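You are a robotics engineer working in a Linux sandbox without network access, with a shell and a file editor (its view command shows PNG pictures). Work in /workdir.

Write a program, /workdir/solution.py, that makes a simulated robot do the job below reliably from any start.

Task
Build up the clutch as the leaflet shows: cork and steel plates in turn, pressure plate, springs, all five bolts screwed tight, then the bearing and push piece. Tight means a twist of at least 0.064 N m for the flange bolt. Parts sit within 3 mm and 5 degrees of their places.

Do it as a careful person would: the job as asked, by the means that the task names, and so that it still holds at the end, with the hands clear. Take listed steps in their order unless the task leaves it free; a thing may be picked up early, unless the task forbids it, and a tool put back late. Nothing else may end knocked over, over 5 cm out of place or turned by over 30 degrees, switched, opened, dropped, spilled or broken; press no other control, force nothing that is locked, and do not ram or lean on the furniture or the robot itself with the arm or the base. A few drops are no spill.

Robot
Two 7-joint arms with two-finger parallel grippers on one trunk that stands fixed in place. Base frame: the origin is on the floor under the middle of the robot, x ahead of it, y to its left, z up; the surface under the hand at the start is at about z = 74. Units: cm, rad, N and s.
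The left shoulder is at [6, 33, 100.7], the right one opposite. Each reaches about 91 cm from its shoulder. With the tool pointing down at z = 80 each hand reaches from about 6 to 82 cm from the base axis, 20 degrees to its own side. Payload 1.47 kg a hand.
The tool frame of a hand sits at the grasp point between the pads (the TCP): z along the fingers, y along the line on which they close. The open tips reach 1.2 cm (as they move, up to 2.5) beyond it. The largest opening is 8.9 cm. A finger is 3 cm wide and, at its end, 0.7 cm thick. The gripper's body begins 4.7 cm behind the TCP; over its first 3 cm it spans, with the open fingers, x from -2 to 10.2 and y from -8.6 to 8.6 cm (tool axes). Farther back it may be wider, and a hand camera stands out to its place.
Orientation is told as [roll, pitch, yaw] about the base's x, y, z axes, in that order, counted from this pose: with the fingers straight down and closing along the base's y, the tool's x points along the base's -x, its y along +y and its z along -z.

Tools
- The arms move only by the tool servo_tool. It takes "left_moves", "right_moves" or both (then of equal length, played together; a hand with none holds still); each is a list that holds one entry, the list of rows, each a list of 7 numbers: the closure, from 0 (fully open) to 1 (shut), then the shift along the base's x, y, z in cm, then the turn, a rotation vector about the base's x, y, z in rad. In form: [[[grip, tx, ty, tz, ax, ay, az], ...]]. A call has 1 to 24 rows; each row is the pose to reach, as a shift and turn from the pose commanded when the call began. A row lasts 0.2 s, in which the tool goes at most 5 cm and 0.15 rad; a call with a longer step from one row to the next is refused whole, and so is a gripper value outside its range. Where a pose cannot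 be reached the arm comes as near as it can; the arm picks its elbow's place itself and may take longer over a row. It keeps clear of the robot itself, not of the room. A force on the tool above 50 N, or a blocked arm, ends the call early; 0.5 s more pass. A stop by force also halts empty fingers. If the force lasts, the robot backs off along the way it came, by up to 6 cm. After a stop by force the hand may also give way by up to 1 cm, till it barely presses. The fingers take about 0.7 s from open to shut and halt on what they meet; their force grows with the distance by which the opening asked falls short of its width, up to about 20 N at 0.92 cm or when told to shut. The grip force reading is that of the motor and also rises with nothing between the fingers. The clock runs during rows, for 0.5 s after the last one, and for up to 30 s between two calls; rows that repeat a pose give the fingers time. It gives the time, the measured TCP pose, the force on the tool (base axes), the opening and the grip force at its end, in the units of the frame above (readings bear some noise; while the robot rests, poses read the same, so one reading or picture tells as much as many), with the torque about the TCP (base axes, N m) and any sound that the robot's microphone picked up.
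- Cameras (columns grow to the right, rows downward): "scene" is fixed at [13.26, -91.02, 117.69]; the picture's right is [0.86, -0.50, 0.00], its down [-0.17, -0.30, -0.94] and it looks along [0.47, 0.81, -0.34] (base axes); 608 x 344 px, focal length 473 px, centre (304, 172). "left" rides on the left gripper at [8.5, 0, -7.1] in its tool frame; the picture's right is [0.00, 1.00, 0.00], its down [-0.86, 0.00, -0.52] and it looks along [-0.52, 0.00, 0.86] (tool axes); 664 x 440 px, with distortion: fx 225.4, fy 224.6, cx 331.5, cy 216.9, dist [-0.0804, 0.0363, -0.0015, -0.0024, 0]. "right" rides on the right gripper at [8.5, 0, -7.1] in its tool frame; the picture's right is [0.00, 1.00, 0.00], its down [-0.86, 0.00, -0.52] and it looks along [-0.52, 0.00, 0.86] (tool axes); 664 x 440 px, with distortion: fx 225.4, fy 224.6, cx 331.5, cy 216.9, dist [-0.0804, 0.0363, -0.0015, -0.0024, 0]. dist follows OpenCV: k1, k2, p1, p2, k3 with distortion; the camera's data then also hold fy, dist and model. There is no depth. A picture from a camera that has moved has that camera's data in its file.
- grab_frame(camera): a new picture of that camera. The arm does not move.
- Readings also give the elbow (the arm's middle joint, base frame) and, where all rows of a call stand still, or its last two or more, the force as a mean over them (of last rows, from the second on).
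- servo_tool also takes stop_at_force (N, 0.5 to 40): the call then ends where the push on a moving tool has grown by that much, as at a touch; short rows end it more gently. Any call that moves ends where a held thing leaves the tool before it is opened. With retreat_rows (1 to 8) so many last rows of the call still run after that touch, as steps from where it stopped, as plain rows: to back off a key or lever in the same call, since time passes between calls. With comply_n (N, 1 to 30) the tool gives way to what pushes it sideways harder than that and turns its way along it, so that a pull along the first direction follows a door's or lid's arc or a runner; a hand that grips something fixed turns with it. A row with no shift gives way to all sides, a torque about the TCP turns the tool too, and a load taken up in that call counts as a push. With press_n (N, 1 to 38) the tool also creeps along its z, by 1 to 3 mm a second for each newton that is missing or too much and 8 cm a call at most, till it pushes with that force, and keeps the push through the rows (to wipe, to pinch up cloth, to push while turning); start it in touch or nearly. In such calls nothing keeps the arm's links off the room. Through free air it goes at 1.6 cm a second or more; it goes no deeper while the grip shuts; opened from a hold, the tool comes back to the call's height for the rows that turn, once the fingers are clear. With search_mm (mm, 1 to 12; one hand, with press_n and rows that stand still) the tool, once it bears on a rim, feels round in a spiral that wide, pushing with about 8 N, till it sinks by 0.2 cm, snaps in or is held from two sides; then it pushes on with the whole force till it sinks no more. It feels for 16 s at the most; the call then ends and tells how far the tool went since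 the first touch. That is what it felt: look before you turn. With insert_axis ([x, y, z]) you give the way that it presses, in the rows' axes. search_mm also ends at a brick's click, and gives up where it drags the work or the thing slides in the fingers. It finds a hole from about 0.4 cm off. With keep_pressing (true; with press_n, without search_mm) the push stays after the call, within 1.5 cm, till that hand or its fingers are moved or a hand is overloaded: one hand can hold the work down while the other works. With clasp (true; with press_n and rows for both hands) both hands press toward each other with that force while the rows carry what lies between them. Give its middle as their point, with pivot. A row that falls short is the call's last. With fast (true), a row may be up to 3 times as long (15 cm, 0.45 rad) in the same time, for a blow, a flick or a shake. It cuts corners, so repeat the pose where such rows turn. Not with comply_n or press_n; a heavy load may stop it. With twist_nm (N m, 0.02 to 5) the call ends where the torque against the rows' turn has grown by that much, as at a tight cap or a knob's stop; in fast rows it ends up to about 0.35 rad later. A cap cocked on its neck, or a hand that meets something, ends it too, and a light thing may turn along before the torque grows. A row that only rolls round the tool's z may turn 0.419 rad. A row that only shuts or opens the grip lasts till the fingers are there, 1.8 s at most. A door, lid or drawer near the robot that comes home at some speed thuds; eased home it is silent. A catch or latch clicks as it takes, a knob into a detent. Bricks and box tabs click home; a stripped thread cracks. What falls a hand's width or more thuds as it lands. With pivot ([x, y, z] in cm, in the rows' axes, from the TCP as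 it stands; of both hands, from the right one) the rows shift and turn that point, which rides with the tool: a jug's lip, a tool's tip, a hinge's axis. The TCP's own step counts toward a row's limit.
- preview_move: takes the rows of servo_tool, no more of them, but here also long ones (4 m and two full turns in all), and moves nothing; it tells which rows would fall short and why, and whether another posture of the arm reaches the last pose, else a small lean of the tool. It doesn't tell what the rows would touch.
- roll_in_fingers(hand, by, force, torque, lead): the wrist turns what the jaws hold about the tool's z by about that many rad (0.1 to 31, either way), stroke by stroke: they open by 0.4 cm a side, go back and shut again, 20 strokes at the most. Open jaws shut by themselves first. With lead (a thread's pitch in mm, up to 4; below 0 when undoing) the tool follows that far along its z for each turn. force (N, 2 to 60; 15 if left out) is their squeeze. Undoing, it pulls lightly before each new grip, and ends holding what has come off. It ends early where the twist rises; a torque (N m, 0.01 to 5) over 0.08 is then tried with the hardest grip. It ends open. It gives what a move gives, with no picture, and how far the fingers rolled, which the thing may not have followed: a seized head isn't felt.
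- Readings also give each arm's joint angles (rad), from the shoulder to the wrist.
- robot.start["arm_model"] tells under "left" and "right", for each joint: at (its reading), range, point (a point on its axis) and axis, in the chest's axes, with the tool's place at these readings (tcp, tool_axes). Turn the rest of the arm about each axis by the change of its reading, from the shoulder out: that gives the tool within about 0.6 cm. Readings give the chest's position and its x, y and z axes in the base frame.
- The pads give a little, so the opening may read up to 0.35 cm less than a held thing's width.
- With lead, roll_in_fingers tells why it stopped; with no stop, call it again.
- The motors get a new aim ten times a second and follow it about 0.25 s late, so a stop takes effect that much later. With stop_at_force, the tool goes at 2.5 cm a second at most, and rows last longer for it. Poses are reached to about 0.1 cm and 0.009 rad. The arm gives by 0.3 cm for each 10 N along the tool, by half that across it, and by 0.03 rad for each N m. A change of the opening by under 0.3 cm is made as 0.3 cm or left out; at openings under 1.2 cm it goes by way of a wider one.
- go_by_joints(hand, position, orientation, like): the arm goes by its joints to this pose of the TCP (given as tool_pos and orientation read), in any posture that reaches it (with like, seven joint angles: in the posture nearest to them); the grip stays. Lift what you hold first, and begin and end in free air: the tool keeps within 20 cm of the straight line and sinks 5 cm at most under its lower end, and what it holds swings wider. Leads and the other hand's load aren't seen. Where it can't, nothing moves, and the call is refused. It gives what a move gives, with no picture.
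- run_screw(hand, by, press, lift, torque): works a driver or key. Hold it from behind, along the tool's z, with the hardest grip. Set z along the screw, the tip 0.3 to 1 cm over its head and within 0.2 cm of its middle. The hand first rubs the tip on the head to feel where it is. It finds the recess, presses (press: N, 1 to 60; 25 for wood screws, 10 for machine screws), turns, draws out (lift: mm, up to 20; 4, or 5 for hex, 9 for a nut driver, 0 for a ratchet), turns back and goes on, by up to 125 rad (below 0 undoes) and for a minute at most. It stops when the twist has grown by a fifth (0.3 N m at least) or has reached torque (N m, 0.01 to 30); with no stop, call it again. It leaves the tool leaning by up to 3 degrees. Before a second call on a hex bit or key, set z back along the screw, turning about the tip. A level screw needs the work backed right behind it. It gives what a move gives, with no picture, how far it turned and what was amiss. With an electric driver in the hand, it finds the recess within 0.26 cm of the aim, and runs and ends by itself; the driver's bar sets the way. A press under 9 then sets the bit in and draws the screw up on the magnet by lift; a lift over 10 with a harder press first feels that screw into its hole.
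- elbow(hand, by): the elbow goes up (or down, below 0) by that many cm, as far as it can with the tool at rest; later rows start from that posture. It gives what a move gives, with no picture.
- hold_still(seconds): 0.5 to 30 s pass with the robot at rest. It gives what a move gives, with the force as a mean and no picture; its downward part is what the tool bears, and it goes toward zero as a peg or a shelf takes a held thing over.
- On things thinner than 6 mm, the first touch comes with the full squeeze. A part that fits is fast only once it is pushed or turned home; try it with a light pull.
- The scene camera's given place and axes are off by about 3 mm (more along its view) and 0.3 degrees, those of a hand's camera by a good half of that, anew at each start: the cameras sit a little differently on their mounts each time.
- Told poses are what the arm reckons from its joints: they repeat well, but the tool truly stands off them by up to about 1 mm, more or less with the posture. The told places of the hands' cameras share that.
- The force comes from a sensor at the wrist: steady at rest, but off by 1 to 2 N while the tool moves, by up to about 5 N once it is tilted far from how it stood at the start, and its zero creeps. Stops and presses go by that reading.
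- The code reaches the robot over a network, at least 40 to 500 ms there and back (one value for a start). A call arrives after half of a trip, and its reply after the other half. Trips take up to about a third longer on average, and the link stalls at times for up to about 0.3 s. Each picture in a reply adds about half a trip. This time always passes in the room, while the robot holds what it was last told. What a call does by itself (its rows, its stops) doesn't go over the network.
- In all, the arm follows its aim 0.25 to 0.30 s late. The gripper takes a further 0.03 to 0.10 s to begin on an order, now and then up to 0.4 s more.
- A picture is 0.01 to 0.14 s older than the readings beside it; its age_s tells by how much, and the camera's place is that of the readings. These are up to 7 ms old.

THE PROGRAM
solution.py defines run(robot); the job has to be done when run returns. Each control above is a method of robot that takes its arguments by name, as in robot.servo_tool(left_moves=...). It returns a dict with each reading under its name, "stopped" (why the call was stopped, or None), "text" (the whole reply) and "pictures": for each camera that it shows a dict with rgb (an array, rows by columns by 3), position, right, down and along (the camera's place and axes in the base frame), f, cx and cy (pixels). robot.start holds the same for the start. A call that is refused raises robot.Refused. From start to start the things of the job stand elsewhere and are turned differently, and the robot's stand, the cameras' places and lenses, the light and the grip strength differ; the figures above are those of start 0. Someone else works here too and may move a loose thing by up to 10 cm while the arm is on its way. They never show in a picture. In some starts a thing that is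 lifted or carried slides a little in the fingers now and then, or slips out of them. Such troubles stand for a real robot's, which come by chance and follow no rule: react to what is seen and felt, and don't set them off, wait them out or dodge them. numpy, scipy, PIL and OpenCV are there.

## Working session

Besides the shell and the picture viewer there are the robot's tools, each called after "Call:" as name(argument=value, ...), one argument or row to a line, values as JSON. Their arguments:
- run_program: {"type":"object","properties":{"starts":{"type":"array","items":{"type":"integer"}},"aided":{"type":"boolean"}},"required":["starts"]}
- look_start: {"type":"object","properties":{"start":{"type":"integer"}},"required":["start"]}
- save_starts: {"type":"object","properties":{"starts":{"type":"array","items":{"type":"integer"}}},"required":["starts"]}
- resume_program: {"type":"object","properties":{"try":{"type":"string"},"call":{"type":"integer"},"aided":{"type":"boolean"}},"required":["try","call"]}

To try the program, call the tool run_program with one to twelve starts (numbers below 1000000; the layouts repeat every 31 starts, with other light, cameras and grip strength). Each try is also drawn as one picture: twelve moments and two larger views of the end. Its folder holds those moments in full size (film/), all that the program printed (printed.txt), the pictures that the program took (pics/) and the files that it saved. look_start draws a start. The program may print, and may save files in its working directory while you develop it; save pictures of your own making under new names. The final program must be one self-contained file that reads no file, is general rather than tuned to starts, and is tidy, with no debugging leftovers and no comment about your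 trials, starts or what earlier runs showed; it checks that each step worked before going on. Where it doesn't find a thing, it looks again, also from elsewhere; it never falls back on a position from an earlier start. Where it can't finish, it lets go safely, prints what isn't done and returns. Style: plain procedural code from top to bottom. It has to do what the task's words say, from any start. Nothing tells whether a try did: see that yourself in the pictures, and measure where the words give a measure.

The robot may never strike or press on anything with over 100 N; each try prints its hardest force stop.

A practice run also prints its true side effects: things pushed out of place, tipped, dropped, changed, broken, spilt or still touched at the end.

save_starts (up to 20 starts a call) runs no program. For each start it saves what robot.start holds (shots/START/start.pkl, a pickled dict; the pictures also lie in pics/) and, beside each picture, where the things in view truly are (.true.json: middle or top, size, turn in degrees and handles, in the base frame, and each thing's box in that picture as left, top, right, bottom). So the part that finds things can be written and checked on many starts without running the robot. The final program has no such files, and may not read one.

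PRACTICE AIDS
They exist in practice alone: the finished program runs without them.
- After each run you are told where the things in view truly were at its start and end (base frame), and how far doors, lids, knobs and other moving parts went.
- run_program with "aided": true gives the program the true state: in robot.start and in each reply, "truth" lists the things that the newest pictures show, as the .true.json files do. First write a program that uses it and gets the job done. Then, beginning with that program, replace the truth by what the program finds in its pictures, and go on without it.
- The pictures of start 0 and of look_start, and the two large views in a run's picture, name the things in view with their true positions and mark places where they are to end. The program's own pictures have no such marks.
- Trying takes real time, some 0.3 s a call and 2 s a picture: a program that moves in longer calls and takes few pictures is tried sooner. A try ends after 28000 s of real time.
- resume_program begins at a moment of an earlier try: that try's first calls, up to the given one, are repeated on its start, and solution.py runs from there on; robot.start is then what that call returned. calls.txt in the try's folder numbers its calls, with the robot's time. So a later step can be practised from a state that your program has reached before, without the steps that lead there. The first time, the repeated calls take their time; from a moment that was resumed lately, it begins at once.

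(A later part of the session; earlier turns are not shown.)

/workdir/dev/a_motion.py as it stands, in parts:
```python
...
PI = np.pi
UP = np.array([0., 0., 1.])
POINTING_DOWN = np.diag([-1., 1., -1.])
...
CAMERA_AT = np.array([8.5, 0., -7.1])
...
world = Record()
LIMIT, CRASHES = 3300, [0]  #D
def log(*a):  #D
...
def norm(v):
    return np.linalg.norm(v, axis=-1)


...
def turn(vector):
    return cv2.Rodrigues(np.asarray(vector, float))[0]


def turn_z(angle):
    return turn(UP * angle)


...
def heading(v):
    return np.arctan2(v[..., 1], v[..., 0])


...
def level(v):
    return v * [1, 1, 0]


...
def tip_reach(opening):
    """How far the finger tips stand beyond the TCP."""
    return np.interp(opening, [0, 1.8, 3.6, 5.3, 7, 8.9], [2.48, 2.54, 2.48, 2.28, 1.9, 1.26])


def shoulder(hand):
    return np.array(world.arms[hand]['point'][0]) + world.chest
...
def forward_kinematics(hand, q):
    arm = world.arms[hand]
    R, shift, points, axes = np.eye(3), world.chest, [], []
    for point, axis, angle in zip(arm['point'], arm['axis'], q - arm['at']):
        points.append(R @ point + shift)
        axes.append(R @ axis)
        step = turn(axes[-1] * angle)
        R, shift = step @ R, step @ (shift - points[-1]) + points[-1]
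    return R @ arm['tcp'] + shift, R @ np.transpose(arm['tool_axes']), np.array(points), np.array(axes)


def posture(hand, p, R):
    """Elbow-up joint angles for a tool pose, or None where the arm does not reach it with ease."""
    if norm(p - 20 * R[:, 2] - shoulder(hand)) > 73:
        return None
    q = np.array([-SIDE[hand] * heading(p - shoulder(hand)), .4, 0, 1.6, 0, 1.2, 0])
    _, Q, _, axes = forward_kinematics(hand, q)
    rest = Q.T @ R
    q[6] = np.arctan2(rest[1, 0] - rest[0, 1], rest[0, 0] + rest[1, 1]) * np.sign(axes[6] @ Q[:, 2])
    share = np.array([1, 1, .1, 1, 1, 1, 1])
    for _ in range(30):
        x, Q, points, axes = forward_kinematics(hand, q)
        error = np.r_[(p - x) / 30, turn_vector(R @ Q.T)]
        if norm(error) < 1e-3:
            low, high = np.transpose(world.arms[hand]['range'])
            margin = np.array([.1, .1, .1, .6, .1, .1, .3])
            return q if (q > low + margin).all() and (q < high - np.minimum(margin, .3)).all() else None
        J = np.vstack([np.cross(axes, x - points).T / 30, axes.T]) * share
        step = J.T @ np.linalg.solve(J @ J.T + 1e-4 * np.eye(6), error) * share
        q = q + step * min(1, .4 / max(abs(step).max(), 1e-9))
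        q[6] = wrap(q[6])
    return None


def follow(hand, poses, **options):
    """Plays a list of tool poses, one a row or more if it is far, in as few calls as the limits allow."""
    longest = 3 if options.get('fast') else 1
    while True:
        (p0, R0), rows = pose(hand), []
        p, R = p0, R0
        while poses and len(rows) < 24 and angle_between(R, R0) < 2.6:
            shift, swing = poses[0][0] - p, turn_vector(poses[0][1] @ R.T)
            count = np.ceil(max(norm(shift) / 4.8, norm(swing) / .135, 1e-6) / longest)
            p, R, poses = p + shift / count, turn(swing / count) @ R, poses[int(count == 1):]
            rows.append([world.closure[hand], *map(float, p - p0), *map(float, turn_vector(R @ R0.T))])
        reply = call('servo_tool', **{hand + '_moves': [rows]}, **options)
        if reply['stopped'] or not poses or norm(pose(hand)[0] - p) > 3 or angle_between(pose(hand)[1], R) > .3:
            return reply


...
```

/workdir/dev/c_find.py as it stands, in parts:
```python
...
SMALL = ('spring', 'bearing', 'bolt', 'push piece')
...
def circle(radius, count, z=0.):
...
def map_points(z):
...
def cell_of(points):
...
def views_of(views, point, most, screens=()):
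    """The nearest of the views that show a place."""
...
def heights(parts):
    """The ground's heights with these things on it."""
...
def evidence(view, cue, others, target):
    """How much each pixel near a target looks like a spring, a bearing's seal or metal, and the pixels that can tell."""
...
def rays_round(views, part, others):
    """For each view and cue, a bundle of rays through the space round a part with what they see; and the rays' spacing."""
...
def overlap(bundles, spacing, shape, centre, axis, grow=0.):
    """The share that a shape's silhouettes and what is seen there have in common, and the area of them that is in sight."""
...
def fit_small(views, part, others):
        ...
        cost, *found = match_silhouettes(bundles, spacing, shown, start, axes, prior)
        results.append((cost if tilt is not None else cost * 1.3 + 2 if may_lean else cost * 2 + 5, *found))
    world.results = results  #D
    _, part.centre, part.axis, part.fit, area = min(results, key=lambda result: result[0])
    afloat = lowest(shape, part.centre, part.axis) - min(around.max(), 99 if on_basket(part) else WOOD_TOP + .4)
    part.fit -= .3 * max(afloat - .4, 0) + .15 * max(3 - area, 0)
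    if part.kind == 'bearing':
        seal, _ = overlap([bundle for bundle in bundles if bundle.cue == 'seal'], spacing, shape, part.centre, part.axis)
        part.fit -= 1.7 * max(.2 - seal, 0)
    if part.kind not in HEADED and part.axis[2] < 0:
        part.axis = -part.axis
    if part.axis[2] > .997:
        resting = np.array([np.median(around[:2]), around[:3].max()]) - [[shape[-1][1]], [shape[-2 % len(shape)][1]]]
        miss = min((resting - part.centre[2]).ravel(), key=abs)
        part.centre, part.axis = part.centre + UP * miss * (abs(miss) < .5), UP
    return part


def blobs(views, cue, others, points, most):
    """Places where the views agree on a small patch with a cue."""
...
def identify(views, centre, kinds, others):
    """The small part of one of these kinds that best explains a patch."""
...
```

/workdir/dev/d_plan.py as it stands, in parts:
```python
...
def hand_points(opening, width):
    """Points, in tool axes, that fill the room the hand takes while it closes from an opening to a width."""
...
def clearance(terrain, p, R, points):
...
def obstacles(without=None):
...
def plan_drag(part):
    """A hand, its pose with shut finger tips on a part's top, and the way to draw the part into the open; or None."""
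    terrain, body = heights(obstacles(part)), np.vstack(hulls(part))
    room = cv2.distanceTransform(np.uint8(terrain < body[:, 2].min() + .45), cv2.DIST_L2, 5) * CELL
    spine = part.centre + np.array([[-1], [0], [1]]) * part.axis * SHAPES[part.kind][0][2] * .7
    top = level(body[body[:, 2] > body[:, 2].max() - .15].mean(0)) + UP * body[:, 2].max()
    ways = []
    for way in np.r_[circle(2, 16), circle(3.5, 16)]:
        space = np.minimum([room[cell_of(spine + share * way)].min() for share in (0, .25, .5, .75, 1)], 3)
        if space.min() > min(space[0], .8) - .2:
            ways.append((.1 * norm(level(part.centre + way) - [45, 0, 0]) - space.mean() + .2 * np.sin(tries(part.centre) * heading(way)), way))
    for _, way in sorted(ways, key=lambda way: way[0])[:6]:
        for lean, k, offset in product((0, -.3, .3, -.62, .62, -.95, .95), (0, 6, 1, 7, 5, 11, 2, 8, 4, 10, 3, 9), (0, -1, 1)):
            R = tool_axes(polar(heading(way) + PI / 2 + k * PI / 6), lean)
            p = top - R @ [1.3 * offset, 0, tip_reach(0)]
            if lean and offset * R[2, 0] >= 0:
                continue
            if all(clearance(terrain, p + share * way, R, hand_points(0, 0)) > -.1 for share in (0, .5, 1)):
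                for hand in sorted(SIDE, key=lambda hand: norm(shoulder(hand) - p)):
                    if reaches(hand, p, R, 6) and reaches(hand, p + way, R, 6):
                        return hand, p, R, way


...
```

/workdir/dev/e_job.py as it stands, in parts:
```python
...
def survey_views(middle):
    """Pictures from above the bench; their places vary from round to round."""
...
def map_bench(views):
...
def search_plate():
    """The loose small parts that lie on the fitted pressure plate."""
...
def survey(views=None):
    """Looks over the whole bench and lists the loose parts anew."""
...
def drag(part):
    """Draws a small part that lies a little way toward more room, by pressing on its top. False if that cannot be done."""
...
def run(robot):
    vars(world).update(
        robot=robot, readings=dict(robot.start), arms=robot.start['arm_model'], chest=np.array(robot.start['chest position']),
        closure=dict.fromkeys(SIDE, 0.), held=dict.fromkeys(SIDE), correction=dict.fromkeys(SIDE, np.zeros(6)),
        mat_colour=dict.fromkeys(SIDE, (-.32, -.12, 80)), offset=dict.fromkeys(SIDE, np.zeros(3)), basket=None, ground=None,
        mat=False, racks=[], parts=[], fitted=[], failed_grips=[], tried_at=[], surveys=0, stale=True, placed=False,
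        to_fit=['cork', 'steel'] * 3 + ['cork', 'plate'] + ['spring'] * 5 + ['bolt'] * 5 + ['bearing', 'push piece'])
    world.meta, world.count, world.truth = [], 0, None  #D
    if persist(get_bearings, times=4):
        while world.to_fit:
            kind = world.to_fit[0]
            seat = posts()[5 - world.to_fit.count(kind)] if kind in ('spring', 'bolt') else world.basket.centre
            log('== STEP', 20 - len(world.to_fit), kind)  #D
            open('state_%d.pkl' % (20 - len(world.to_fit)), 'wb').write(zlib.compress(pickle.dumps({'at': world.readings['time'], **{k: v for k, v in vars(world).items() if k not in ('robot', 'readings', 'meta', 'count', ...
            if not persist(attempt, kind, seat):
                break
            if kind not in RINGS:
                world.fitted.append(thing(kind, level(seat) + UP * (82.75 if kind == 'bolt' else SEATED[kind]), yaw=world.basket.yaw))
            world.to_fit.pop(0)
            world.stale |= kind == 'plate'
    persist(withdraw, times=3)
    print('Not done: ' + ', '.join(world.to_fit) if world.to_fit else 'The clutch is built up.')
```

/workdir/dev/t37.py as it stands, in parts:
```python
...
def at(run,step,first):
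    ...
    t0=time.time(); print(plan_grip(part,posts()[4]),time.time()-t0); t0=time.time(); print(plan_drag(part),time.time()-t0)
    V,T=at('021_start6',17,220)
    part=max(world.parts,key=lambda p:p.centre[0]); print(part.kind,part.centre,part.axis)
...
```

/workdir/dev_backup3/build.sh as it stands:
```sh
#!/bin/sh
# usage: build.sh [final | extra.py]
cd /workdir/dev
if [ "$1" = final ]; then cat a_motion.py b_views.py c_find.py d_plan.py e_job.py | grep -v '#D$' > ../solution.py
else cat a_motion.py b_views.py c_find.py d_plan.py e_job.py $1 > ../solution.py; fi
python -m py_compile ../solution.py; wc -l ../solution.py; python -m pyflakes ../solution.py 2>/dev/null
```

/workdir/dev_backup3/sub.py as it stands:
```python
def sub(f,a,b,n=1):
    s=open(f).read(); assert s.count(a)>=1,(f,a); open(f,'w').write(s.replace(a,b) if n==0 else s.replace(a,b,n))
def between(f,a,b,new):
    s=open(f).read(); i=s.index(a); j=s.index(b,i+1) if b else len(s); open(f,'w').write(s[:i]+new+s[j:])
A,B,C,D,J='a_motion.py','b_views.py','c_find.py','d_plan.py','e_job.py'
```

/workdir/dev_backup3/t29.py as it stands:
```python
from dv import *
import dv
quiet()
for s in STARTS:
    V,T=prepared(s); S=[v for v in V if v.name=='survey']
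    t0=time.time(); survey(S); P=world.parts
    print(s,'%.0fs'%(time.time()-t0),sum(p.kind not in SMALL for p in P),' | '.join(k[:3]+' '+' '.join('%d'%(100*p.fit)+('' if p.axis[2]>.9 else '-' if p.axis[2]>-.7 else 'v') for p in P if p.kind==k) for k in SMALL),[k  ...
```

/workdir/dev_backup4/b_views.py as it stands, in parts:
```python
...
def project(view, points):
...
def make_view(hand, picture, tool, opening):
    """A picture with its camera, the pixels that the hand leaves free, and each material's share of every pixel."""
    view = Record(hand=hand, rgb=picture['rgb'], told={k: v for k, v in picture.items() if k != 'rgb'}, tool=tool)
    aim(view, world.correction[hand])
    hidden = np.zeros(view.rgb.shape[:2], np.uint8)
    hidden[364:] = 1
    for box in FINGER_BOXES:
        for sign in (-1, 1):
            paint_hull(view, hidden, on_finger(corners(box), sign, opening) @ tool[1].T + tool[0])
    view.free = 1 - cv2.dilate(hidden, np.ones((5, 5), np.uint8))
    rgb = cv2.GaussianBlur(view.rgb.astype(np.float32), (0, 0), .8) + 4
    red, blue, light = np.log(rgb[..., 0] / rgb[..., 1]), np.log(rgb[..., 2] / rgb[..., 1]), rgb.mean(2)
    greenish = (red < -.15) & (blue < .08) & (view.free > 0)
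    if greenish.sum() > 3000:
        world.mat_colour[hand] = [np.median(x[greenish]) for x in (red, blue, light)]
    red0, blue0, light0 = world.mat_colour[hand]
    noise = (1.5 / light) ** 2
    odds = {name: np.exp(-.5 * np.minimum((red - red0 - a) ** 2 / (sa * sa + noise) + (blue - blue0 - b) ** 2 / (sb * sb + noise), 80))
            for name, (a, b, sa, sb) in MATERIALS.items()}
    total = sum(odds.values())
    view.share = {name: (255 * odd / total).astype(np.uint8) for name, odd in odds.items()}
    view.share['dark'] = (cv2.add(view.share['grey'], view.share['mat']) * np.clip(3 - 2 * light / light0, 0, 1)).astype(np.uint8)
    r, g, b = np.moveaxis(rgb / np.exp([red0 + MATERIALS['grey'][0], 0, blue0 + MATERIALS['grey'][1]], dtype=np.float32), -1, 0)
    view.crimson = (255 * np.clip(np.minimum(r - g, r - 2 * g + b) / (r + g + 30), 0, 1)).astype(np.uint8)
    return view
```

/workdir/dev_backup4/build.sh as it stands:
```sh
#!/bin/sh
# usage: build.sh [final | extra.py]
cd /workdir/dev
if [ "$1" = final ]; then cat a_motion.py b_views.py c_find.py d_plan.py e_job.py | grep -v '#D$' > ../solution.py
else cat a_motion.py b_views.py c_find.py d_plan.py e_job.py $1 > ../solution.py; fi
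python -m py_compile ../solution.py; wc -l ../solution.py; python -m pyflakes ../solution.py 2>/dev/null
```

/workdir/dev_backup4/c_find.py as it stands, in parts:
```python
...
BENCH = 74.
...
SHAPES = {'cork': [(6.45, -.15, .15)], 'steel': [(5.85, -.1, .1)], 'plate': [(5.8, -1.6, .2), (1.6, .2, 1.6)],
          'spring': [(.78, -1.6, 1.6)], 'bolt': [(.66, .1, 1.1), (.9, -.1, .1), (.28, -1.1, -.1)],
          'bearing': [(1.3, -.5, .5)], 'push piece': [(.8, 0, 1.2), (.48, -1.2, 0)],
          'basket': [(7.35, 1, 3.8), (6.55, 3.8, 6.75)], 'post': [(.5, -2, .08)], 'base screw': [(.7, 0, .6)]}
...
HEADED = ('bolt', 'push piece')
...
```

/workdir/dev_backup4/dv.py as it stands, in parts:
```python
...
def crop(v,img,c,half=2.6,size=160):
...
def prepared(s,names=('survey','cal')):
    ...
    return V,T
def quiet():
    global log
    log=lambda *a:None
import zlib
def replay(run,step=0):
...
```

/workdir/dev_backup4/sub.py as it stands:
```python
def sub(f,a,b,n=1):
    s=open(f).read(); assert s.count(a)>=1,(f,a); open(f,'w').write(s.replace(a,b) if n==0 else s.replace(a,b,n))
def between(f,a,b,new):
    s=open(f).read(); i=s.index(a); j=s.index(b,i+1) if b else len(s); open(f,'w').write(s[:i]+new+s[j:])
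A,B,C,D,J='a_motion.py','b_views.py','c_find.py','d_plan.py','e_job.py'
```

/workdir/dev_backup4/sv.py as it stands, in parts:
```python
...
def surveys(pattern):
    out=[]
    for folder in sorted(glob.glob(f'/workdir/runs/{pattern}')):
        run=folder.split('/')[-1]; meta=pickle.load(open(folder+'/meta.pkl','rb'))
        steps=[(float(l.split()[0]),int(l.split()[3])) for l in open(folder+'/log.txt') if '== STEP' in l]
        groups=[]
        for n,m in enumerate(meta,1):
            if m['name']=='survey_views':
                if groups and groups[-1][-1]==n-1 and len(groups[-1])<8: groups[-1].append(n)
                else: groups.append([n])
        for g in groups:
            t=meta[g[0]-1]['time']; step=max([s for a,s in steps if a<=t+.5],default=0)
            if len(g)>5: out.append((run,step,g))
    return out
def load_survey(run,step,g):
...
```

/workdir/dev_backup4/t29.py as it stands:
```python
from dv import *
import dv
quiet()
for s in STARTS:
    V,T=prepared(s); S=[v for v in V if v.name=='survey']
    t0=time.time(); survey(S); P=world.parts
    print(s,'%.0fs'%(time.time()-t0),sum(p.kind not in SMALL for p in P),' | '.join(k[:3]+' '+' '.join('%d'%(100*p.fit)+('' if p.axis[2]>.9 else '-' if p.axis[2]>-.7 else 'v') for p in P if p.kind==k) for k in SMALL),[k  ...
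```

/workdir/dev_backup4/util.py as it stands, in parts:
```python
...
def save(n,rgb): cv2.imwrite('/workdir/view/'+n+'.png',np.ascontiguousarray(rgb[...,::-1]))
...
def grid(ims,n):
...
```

```bash
cd /workdir/dev; python - <<'E'
from sub import *
sub(D,"product((0, -.3, .3, -.62, .62, -.95, .95), (0, 6,","product((0, -.3, .3, -.62, .62, -.95, .95, -1.2, 1.2), (0, 6,")
E
cat mkresume.py; cat x_hang.py | head -30; python t37.py 2>&1 | tail -6; python - <<'E'
from dv import *
quiet()
V,T=prepared(12); S=[v for v in V if v.name=='survey']; survey(S)
print([(t['name'],t['centre'],t['tilt']) for t in T if 'bolt' in t['name']],[p.centre.round(1) for p in world.parts if p.kind=='bolt'])
ims=[]
for v in S:
    im=v.rgb.copy()
    for p in world.parts:
        if p.kind in SMALL: cv2.circle(im,tuple(project(v,p.centre).astype(int).tolist()),16,(255,255,0) if p.kind=='bolt' else (255,0,255),1)
    ims.append(im[:370])
save('a',grid([ims[k] for k in (1,2,len(ims)-3,len(ims)-2)],2))
E
```

```text
"""usage: mkresume.py RUN STEP [LAST] [extra.py] -> builds solution.py that resumes there; prints the call number"""
import sys,pickle,base64,zlib,os,re,glob
run,step=sys.argv[1],int(sys.argv[2]); last=int(sys.argv[3]) if len(sys.argv)>3 else 99
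folder=glob.glob(f'/workdir/runs/{run}')[0]
raw=open(f'{folder}/state_{step}.pkl','rb').read(); t=pickle.loads(zlib.decompress(raw))['at']
calls=[l.split() for l in open(folder+'/calls.txt') if re.match(r'\d+ ',l)]
print('call',[c[:3] for c in calls if abs(float(c[1])-t)<.45], t)
open('x_resume.py','w').write((open(sys.argv[4]).read() if len(sys.argv)>4 else '')+f'''
import base64
STATE=pickle.loads(zlib.decompress(base64.b64decode({base64.b64encode(raw)!r})))
_run0,_attempt0=run,attempt
def get_bearings():
    vars(world).update(STATE); world.to_fit=world.to_fit[len(world.to_fit)-{20-step}:]; world.seat_terrain=heights(fixtures())
    if not hasattr(world,'boards'):
        world.boards=[]
        for p in world.parts: p.rivals={{p.kind:p}}
    return True
def attempt(kind,seat):
    if 20-len(world.to_fit)>{last}: raise SystemExit
    return _attempt0(kind,seat)
def run(robot):
    robot.start.setdefault('arm_model',STATE['arms'])
    try: _run0(robot)
    except SystemExit: pass
''')
os.system('./build.sh x_resume.py')

_measure, _seat, _attempt = measure_hold, seat_part, attempt
RNG = np.random.default_rng(int(abs(hash(str(__import__('os').getcwd()))) % 10000))
def measure_hold(hand, view):
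    _measure(hand, view); held = world.held[hand]
    if norm(level(as_held(held, *pose(hand)).centre - world.basket.centre)) < 2 and held.kind in RINGS:
        e = RNG.choice([-1, 1]) * RNG.uniform(.05, .28); o = polar(RNG.uniform(0, 7), RNG.uniform(0, .5))
        held.axes = held.axes @ turn_z(e); held.centre = held.centre + o; log('INJECT', e * 57.3, o)
def top_ring(kind):
    f = [t for t in world.truth if kind in t['name'] and norm(level(np.array(t['centre']) - world.basket.centre)) < 4]
    return max(f, key=lambda t: t['centre'][2]) if f else None
def check_view(hand):
    R = turn_z(heading(world.basket.centre - shoulder(hand)) + PI) @ turn([0, .3, 0]) @ POINTING_DOWN
    travel(hand, world.basket.centre + 6.5 * UP - 17 * R @ CAMERA_LOOKS - R @ CAMERA_AT, R, WIDEST); look(hand)
def seat_part(hand, seat):
    kind = world.held[hand].kind; _seat(hand, seat); look(hand)
    if kind not in RINGS: return
    for k in range(4):
        check_view(hand); t = top_ring(kind); c = np.array(t['centre'])
        dy = wrap(np.radians(t['yaw']) - world.basket.yaw, 2 * PI / REPEATS[kind])
        log('RING', kind, 'pic', world.count, c - level(world.basket.centre), 'dyaw', dy * 57.3, 'tilt', t['tilt'])
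        if (c[2] < 79.65 and t['tilt'] < 2) or k == 3: break
        R = turn_z(heading(world.basket.centre - shoulder(hand)) + PI + (0, 1.2, -1.)[k]) @ POINTING_DOWN
        p = level(c) + UP * (80. + tip_reach(WIDEST))
        travel(hand, p + 2.5 * UP, R, WIDEST); settle(hand, p + 1.8 * UP, R)
        short = lower(hand, p, R, .15, 2.5); p0, R0 = pose(hand); shift = level(world.basket.centre - c)
        rows = [(p0 + s * shift, turn_z(-s * dy) @ R0) for s in np.linspace(0, 1, 7)[1:]]
        rows += [(p0 + shift + polar(a * 1.5, .1), turn_z(-dy + .1 * np.sin(a)) @ R0) for a in np.linspace(0, 2 * PI, 13)[1:]]
        follow(hand, rows, press_n=2)
        log('TWIST touch', 80 + short, 'end', pose(hand)[0][2] - tip_reach(WIDEST), world.readings[hand + '_contact_force'], gap(hand))
       [-0.3 ,  0.  , -0.96]]), array([1.41, 1.41, 0.  ])) 0.020403623580932617
SURVEY pic 0 bol[95, -30] pus[77, -4] MISSING ['bearing']
bolt [ 95.09 -29.65  74.95] [-0.93 -0.22 -0.31]
None 0.4327123165130615
None 0.22249197959899902
[99, np.float64(1.9645173756770655)]
[('flange bolt', [33.1, -7.0, 74.9], 108)] [array([53.4, -5.2, 74.9]), array([ 52. , -25.2,  75. ]), array([ 68.9, -22.9,  75.5]), array([ 68.9, -18.9,  75.5])]
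```

```bash
cd /workdir/dev; cat > t41.py <<'E'
from t37 import *
V,T=at('021_start6',17,220)
part=max(world.parts,key=lambda p:p.centre[0]); terrain=heights(obstacles(part)); top=level(part.centre)+UP*75.7
for lean in (.8,.95,1.1,1.2,1.3):
    R=turn_z(PI)@turn([0,lean,0])@POINTING_DOWN
    p=top-R@[-1.3,0,tip_reach(0)]
    q=posture('right',p,R)
    print(lean,R[:,2],norm(p-20*R[:,2]-shoulder('right')),clearance(terrain,p,R,hand_points(0,0)),q)
import dv
src=open('a_motion.py').read().replace('.1, .6, .1','.1, .1, .1').replace('> 73','> 79'); exec(src[src.index('def posture'):src.index('def follow')],vars(dv))
for lean in (.8,.95,1.1,1.2,1.3):
    R=turn_z(PI)@turn([0,lean,0])@POINTING_DOWN
    print(lean,dv.posture('right',top-R@[-1.3,0,tip_reach(0)],R))
print(np.round(world.arms['right']['point'],1),np.round(world.arms['right']['tcp'],1),np.round(world.arms['right']['tool_axes'],2))
E
export OMP_NUM_THREADS=1; python t41.py
```

```text
SURVEY pic 0 bol[95, -30] pus[77, -4] MISSING ['bearing']
0.8 [ 0.72 -0.   -0.7 ] 74.43188982708295 1.5565287818201057 None
0.95 [ 0.81 -0.   -0.58] 72.46893423685496 1.537316899042139 None
1.1 [ 0.89 -0.   -0.45] 71.05923980161722 1.5217585279877142 None
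1.2 [ 0.93 -0.   -0.36] 70.46026512314715 1.5135921828065477 None
1.3 [ 0.96 -0.   -0.27] 70.15002410586266 1.3397518820632826 None
0.8 None
0.95 None
1.1 [ 0.09  1.61 -0.15  0.53  0.14 -0.09  0.04]
1.2 None
1.3 None
[[  6.  -33.    0. ]
 [  6.  -33.    0. ]
 [  3.2 -35.4  29.1]
 [  7.8 -32.9  29.7]
 [ 38.1 -15.7  25.4]
 [ 38.1 -15.7  25.4]
 [ 44.7 -11.9  15.7]] [ 44.7 -11.9   0.7] [[-1. -0. -0.]
 [-0.  1.  0.]
 [ 0.  0. -1.]]
```

```bash
cd /workdir/dev; python - <<'E'
from sub import *
sub(D,"-.95, .95, -1.2, 1.2), (0, 6,","-.95, .95, -1.1, 1.1), (0, 6,")
sub(J,"        mat=False, racks=[], parts=[],","        mat=False, free_mat=None, bench=None, seat_terrain=None, boards=[], racks=[],\n        parts=[],")
E
./build.sh; python lint.py
export OMP_NUM_THREADS=1; python bench.py '021*' 1; python - <<'E'
from t37 import *
quiet()
V,T=at('021_start14',12,170)
import dv
for c in ((56.5,-20),(61.5,15),(56.5,0)):
  for rnd in range(4):
    got=[]; dv.travel=lambda h,p,R,o:got.append((h,p,R)); dv.look=lambda h:None; world.surveys=rnd
    survey_views(np.array([*c,74.])); print(c,rnd,len(got),[(int((p+R@CAMERA_AT)[0]),int((p+R@CAMERA_AT)[1]),round(float(heading(R[:,0])),1)) for h,p,R in got] if rnd==0 else '')
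E
```

```text
1934 ../solution.py
unused local .0 in genexpr
unused local .0 in genexpr
unused local .0 in genexpr
unused local noise in make_view
unused local total in make_view
unused local low in hulls
unused local high in hulls
unused local .0 in genexpr
unused local name in genexpr
unused local .0 in genexpr
unused local .0 in genexpr
unused local .0 in genexpr
unused local .0 in genexpr
unused local .0 in genexpr
unused local .0 in genexpr
unused local others in fit_flat
unused local .0 in genexpr
unused local x in distances
unused local screens in views_of
unused local .0 in genexpr
unused local name in genexpr
unused local .0 in genexpr
unused local .0 in genexpr
unused local .0 in genexpr
unused local padded in resting_poses
unused local rows in resting_poses
unused local columns in resting_poses
unused local .0 in genexpr
unused local .0 in genexpr
unused local .0 in genexpr
unused local .0 in genexpr
unused local flat in find_rack
unused local sideways in find_rack
unused local .0 in genexpr
unused local .0 in genexpr
unused local .0 in genexpr
unused local alike in evidence
unused local .0 in genexpr
unused local .0 in genexpr
unused local sin in lowest
unused local centres in distances
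unused local axes in distances
unused local .0 in genexpr
unused local part in darkness
unused local centre in identify
unused local others in identify
unused local settled in find_small
unused local .0 in genexpr
unused local .0 in genexpr
unused local .0 in genexpr
unused local part in sort_out
unused local stroke in hand_points
unused local without in obstacles
unused local terrain in safe_heights
unused local .0 in genexpr
unused local .0 in genexpr
unused local .0 in genexpr
unused local .0 in genexpr
unused local room in plan_drag
unused local spine in plan_drag
unused local .0 in genexpr
unused local .0 in genexpr
unused local kind in truth_of
unused local names in truth_of
unused local .0 in genexpr
unused local .0 in genexpr
unused local seats in search_plate
unused local part in forget
unused local .0 in genexpr
unused local shift in work_down
unused local angle in work_down
unused local .0 in genexpr
unused local .0 in genexpr
unused globals ['run']
world fields not initialised ['count', 'meta', 'results', 'truth']
21__0/0/1 7s bea e0.03 t0/0 f0.79 | XTRA bol[-6 17 75] 0.54 | XTRA pus[-7 44 75] 0.56
21_10/0/1 7s bea e0.06 t31/31 f0.79
21_14/3/23 6s spr e0.53 t64/90 f0.77 | bea e0.12 t0/0 f0.70
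21_16/0/1 8s spr e1.12 t0/0 f0.81 | bea e0.30 t0/0 f0.63
21_17/0/1 6s bea e0.15 t0/0 f0.66
21_21/0/1 8s spr e0.72 t0/0 f0.81 | MISS bea[44.4 -0.4 76.1] | pus e0.14 t0/0 f0.54 | SHORT bearing | low pus[-10 3 75] 0.54
21_23/0/1 6s bea e0.03 t0/0 f0.80 | MISS pus[41.0 -14.1 75.2] | SHORT push piece
21_24/0/1 8s bea e0.16 t0/0 f0.77
21__3/0/1 8s bea e0.18 t0/0 f0.71 | XTRA bol[-9 14 75] 0.54
21__4/0/1 9s bea e0.18 t0/0 f0.56
21__6/0/1 10s bea e0.16 t0/0 f0.59 | XTRA bol[-4 44 75] 0.54
21__7/0/1 7s spr e0.92 t0/0 f0.87 | bea e0.05 t0/0 f0.77 | KIND pus[59.2 -9.3 75.2]
(56.5, -20) 0 12 [(42, 28, 0.6), (54, 28, -0.0), (65, 28, -0.0), (65, 1, -0.0), (54, 1, -0.0), (42, 1, -0.0), (42, -52, -0.0), (54, -52, -0.0), (65, -52, -0.0), (65, -25, -0.0), (54, -25, -0.0), (42, -25, -0.6)]
(56.5, -20) 1 12 
(56.5, -20) 2 12 
(56.5, -20) 3 12 
(61.5, 15) 0 12 [(47, 49, -0.0), (59, 49, -0.0), (70, 49, -0.0), (70, 22, -0.0), (59, 22, -0.0), (47, 22, -0.0), (51, -31, -0.0), (59, -31, -0.0), (70, -31, -0.0), (70, -4, -0.0), (59, -4, -0.0), (47, -4, -0.0)]
(61.5, 15) 1 12 
(61.5, 15) 2 12 
(61.5, 15) 3 12 
(56.5, 0) 0 12 [(46, 40, 0.6), (54, 40, -0.0), (65, 40, -0.0), (65, 13, -0.0), (54, 13, -0.0), (42, 13, -0.0), (46, -40, -0.6), (54, -40, -0.0), (65, -40, -0.0), (65, -13, -0.0), (54, -13, -0.0), (42, -13, -0.0)]
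(56.5, 0) 1 12 
(56.5, 0) 2 12 
(56.5, 0) 3 12 
```

```bash
cd /workdir/dev; sed -i 's/^unused_locals = None//' lint.py; cat > t42.py <<'E'
from sv import *
import multiprocessing as mp
quiet(); cv2.setNumThreads(1)
def one(x):
    r,s,g=x; S,T=load_survey(r,s,g); map_bench(S); out=[]; ims=[]
    c=np.array(([t for t in T if t['kind']=='bearing']+[dict(centre=[0,0,0])])[0]['centre']); done=False
    for v,q in blobs(S,'seal',obstacles(),map_points(BENCH),6):
        near=views_of(S,q,4,[world.basket])
        if not near: continue
        p=identify(near,q,('bearing',),obstacles()); true=norm(p.centre-c)<1
        B,sp=rays_round(near,p,obstacles()); sh=[overlap([b for b in B if b.cue==cue],sp,SHAPES['bearing'],p.centre,p.axis) for cue in ('seal','metal')]
        if (true and not done) or (sh[0][0]>.3 and not true):
            done|=true
            out.append('%s f%.2f s%.2f m%.2f(%.0f)'%('TRUE' if true else 'x',p.fit,sh[0][0],sh[1][0],sh[1][1]))
            if true and p.fit<.62:
                for v in (near*2)[:2]:
                    e,m=evidence(v,'metal',obstacles(),c); ims+=[crop(v,v.rgb,p.centre),crop(v,np.dstack([e*m,e*m,e*m+120*(1-m)]),p.centre)]
    return r[9:]+' '+' | '.join(out),ims
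I=[]
X=[x for x in surveys('021*') if x[2][0]==1]
with mp.Pool(2) as pool:
    for l,ims in pool.imap(one,X): print(l); I+=ims
S,T=load_survey(*[x for x in X if x[0].endswith('23')][0]); map_bench(S); c=np.array([41,-14.1,75.2])
near=views_of(S,c,4,[world.basket]); p=identify(near,c+[0,0,.9],HEADED,obstacles()); print([v.n for v in near],[(q.kind,q.centre,q.axis,q.fit) for q in p.rivals.values()])
for v in (near*2)[:2]:
    e,m=evidence(v,'metal',obstacles(),c); I+=[crop(v,v.rgb,c),crop(v,np.dstack([e*m,e*m,e*m+120*(1-m)]),c)]
save('a',grid(I,8))
E
export OMP_NUM_THREADS=1; python t42.py
```

```text
0 TRUE f0.79 s0.64 m0.76(6)
10 TRUE f0.79 s0.64 m0.79(10)
16 TRUE f0.63 s0.34 m0.55(5) | x f0.14 s0.34 m0.64(5)
17 TRUE f0.64 s0.61 m0.65(11)
21 x f0.50 s0.67 m0.77(6)
23 TRUE f0.80 s0.72 m0.79(17)
24 TRUE f0.77 s0.67 m0.79(23)
3 TRUE f0.71 s0.62 m0.73(23)
4 TRUE f0.56 s0.59 m0.55(15)
6 TRUE f0.59 s0.51 m0.60(10)
7 TRUE f0.77 s0.68 m0.78(17)
[6, 1] [('bolt', array([ 41.09, -13.88,  76.23]), array([ 0.  ,  0.01, -1.  ]), np.float64(0.25928146935367946)), ('push piece', array([ 41.18, -13.36,  76.13]), array([-0.16, -0.99,  0.01]), np.float64(0.13404425918070279))]
```

View /workdir/view/a.png

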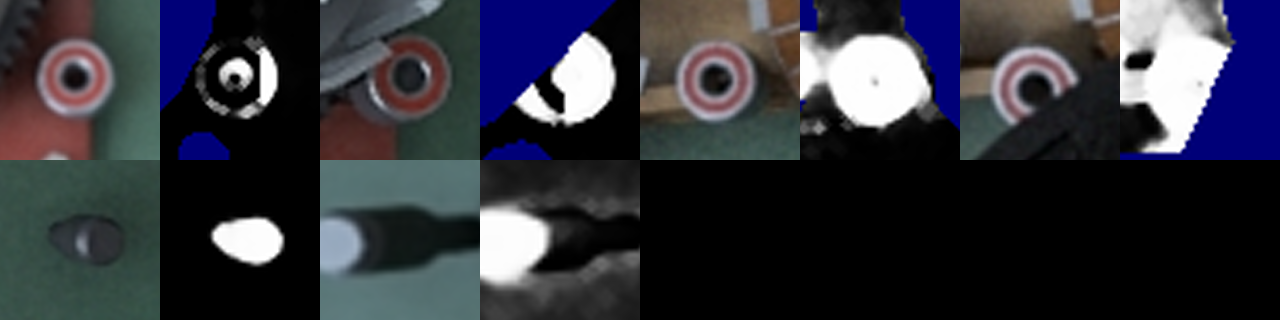

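```bash
cd /workdir/dev; cat > t43.py <<'E'
from sv import *
quiet()
x=[x for x in surveys('021_start21') if x[2][0]==1][0]; S,T=load_survey(*x); map_bench(S); c=np.array([44.4,-.4,76.1]); I=[]
for v,q in blobs(S,'seal',obstacles(),map_points(BENCH),2):
    near=views_of(S,q,4,[world.basket]); p=identify(near,q,('bearing',),obstacles()); print(v,q,[v.n for v in near],p.centre,p.axis,p.fit,[(round(r[0],1),r[1],r[3]) for r in world.results])
for v in S:
    if 20<project(v,c)[0]<644 and project(v,c)[1]<360:
        e,m=evidence(v,'metal',obstacles(),c); I+=[crop(v,v.rgb,c),crop(v,np.dstack([e*m,e*m,e*m+120*(1-m)]),c)]; print(v.n,norm(v.origin-c))
print([(p.kind,p.centre) for p in world.parts if norm(p.centre-c)<9], heights(obstacles())[cell_of(c+circle(1,8))])
save('b',grid(I,8))
E
python t43.py
```

```text
0.8008776309967042 [44.75 -0.5  76.8 ] [3] [44.41 -0.27 77.24] [0. 0. 1.] 0.498468534885449 [(np.float64(38.6), array([44.33, -0.35, 77.5 ]), 0.789401802024832), (np.float64(35.4), array([44.41, -0.27, 77.24]), 0.7814491784616445), (np.float64(183.4), array([44.21,  0.11, 80.61]), 0.6279814701731982)]
0.6870767504692078 [ 64.25 -23.    74.7 ] [6, 5, 2, 4] [ 63.08 -24.39  75.3 ] [0. 0. 1.] 0.24697223797537507 [(np.float64(429.3), array([ 63.2 , -23.96,  75.11]), 0.6099245143692121), (np.float64(276.8), array([ 63.08, -24.39,  74.95]), 0.4545621591326005), (np.float64(329.7), array([ 63.21, -23.94,  75.11]), 0.607291944135398)]
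3 27.257881910817424
[('cork', array([45.35,  3.51, 75.35]))] [74.5  74.5  74.5  75.4  74.   75.19 75.4  75.11]
```

```bash
cd /workdir/dev; python - <<'E'
from sub import *
sub(B,"""    total = sum(odds.values())
""","""    around = np.minimum(cv2.morphologyEx(light, cv2.MORPH_CLOSE, np.ones((41, 41), np.uint8)), light0)
    black = odds['mat'] * np.clip((.62 - light / around) / .12, 0, 1)
    odds['mat'], odds['grey'] = odds['mat'] - black, odds['grey'] + black
    total = sum(odds.values())
""")
sub(C,"        part.fit -= 1.7 * max(.2 - seal, 0)\n","        part.fit += np.interp(seal, [0, .2, .45, .7], [-.35, 0, 0, .1])\n")
E
export OMP_NUM_THREADS=1; python t29.py > /tmp/t29.txt & python bench.py '021*' 2; wait; cat /tmp/t29.txt
```

```text
21__0/0/1 13s bea e0.11 t0/0 f0.89 | XTRA bol[-6 17 75] 0.54 | XTRA pus[23 -37 75] 0.60 | XTRA pus[-7 44 75] 0.56
21__0/14/103 8s bea e0.03 t0/0 f0.93
21_10/0/1 13s bea e0.06 t31/31 f0.87 | XTRA pus[19 35 75] 0.60 | XTRA pus[-1 -19 75] 0.56 | XTRA pus[28 -37 75] 0.52
21_10/19/137 6s 
21_14/3/23 11s spr e0.53 t64/90 f0.77 | bea e0.12 t0/0 f0.73
21_14/12/185 8s bea e0.11 t0/0 f0.73
21_16/0/1 16s spr e1.12 t0/0 f0.81 | bea e0.28 t0/0 f0.66 | XTRA pus[-3 40 77] 0.61 | XTRA pus[13 -38 77] 0.57
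21_16/18/122 8s bea e0.04 t0/0 f0.84
21_17/0/1 11s bea e0.15 t0/0 f0.72 | pus e0.11 t173/0 f0.64 | low bol[-1 -11 75] 0.53 | XTRA pus[-7 -36 76] 0.59 | XTRA pus[18 38 75] 0.58
21_17/18/228 6s MISS bea[5.2 -53.0 1.3] | pus e0.09 t175/0 f0.65 | low bea[-30 -26 75] 0.39 | XTRA pus[-30 7 75] 0.52
21_21/0/1 17s spr e0.72 t0/0 f0.81 | bea e1.25 t0/13 f0.53 | low bea[-12 15 77] 0.53 | XTRA pus[-10 2 75] 0.57 | XTRA pus[2 -22 75] 0.52
21_21/19/233 7s XTRA spr[-21 11 76] 0.85
21_23/0/1 12s bea e0.03 t0/0 f0.90 | XTRA pus[-16 1 75] 0.62
5 12s 8 spr 86- 85 85 86 77- | bea 91 | bol 76- 76 79 78 77 | pus 71 52- [] 1
9 12s 8 spr 75- 86 83 80 75 | bea 66 | bol 70- 72- 74- 64 60 79 | pus 64 51- [] 1
10 15s 8 spr 86 86 85 82 82 | bea 86- | bol 75 67 65- 72 54- | pus 63 53- 59- [] 1
12 11s 8 spr 84 81 82 79 85 | bea 79- | bol 71- 63 55- 58 51 | pus 67 57- 54- [] 2
13 14s 8 spr 85 80 87 85 82 | bea 77- | bol 74 77- 74- 73 51- | pus 60- 62 [] 1
15 9s 8 spr 77- 88 80 86 79- | bea 83 | bol 79 53- 74- 66 75 | pus 54- 50- 55- 57- [] 1
18 11s 8 spr 86 77- 87 83 73- | bea 58- | bol 77 64v 74v 79 53- | pus 62- 70 [] 1
19 10s 8 spr 84 87- 86 86 84 | bea 65- | bol 61v 80 77- 74- 61- 50- | pus 56- 60- [] 1
20 8s 8 spr 84 78 83 87 79 | bea 80 | bol 73- 76- 58- 60- 67 | pus 69- 54- [] 2
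22 9s 8 spr 86 83 77- 80 84 | bea 89 | bol 74- 78- 71 77 74 | pus 76 64- 56- 50- [] 1
27 8s 8 spr 84 82- 80- 86- 79 | bea 83 | bol 77- 76- 75- 76- 65v | pus 63- 50- 62- 55- 53- [] 1
30 8s 8 spr 85- 87- 83- 87 79- | bea 90 | bol 79- 71- 74- 54v 78 | pus 63- 67- 54- 52- 63- [] 1multiprocessing.pool.RemoteTraceback: 
"""
Traceback (most recent call last):
  File "/workdir/dev/bench.py", line 6, in one
    r,s,g=x; V,T=load_survey(r,s,g); t0=time.time(); survey(V); dt=time.time()-t0
                                                     ~~~~~~^^^
  File "<string>", line 66, in survey
  File "<string>", line 46, in search_plate
  File "<string>", line 432, in nearest_hand
  File "<string>", line 432, in <lambda>
  File "<string>", line 98, in pose
KeyError: 'left_orientation'
"""

The above exception was the direct cause of the following exception:

Traceback (most recent call last):
  File "/workdir/dev/bench.py", line 26, in <module>
    for line in pool.imap(one,X): print(line,flush=True)
                ~~~~~~~~~^^^^^^^
KeyError: 'left_orientation'
```

```bash
cd /workdir/dev; python - <<'E'
from sub import *
sub(B,"""    around = np.minimum(cv2.morphologyEx(light, cv2.MORPH_CLOSE, np.ones((41, 41), np.uint8)), light0)
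    black = odds['mat'] * np.clip((.62 - light / around) / .12, 0, 1)
    odds['mat'], odds['grey'] = odds['mat'] - black, odds['grey'] + black
""","")
sub('dv.py',"def quiet():\n    global log\n","def quiet():\n    global log,search_plate\n    search_plate=lambda:[]\n")
sub('sv.py',"len(groups[-1])<8","len(groups[-1])<12")
sub(J,"LIMIT, CRASHES","LIMIT, CRASHES") if 0 else None
sub(A,"LIMIT, CRASHES = 3300","LIMIT, CRASHES = 3600")
E
./build.sh; python lint.py | grep -v "unused local"
```

```text
1934 ../solution.py
unused globals ['run']
world fields not initialised ['count', 'meta', 'results', 'truth']
```

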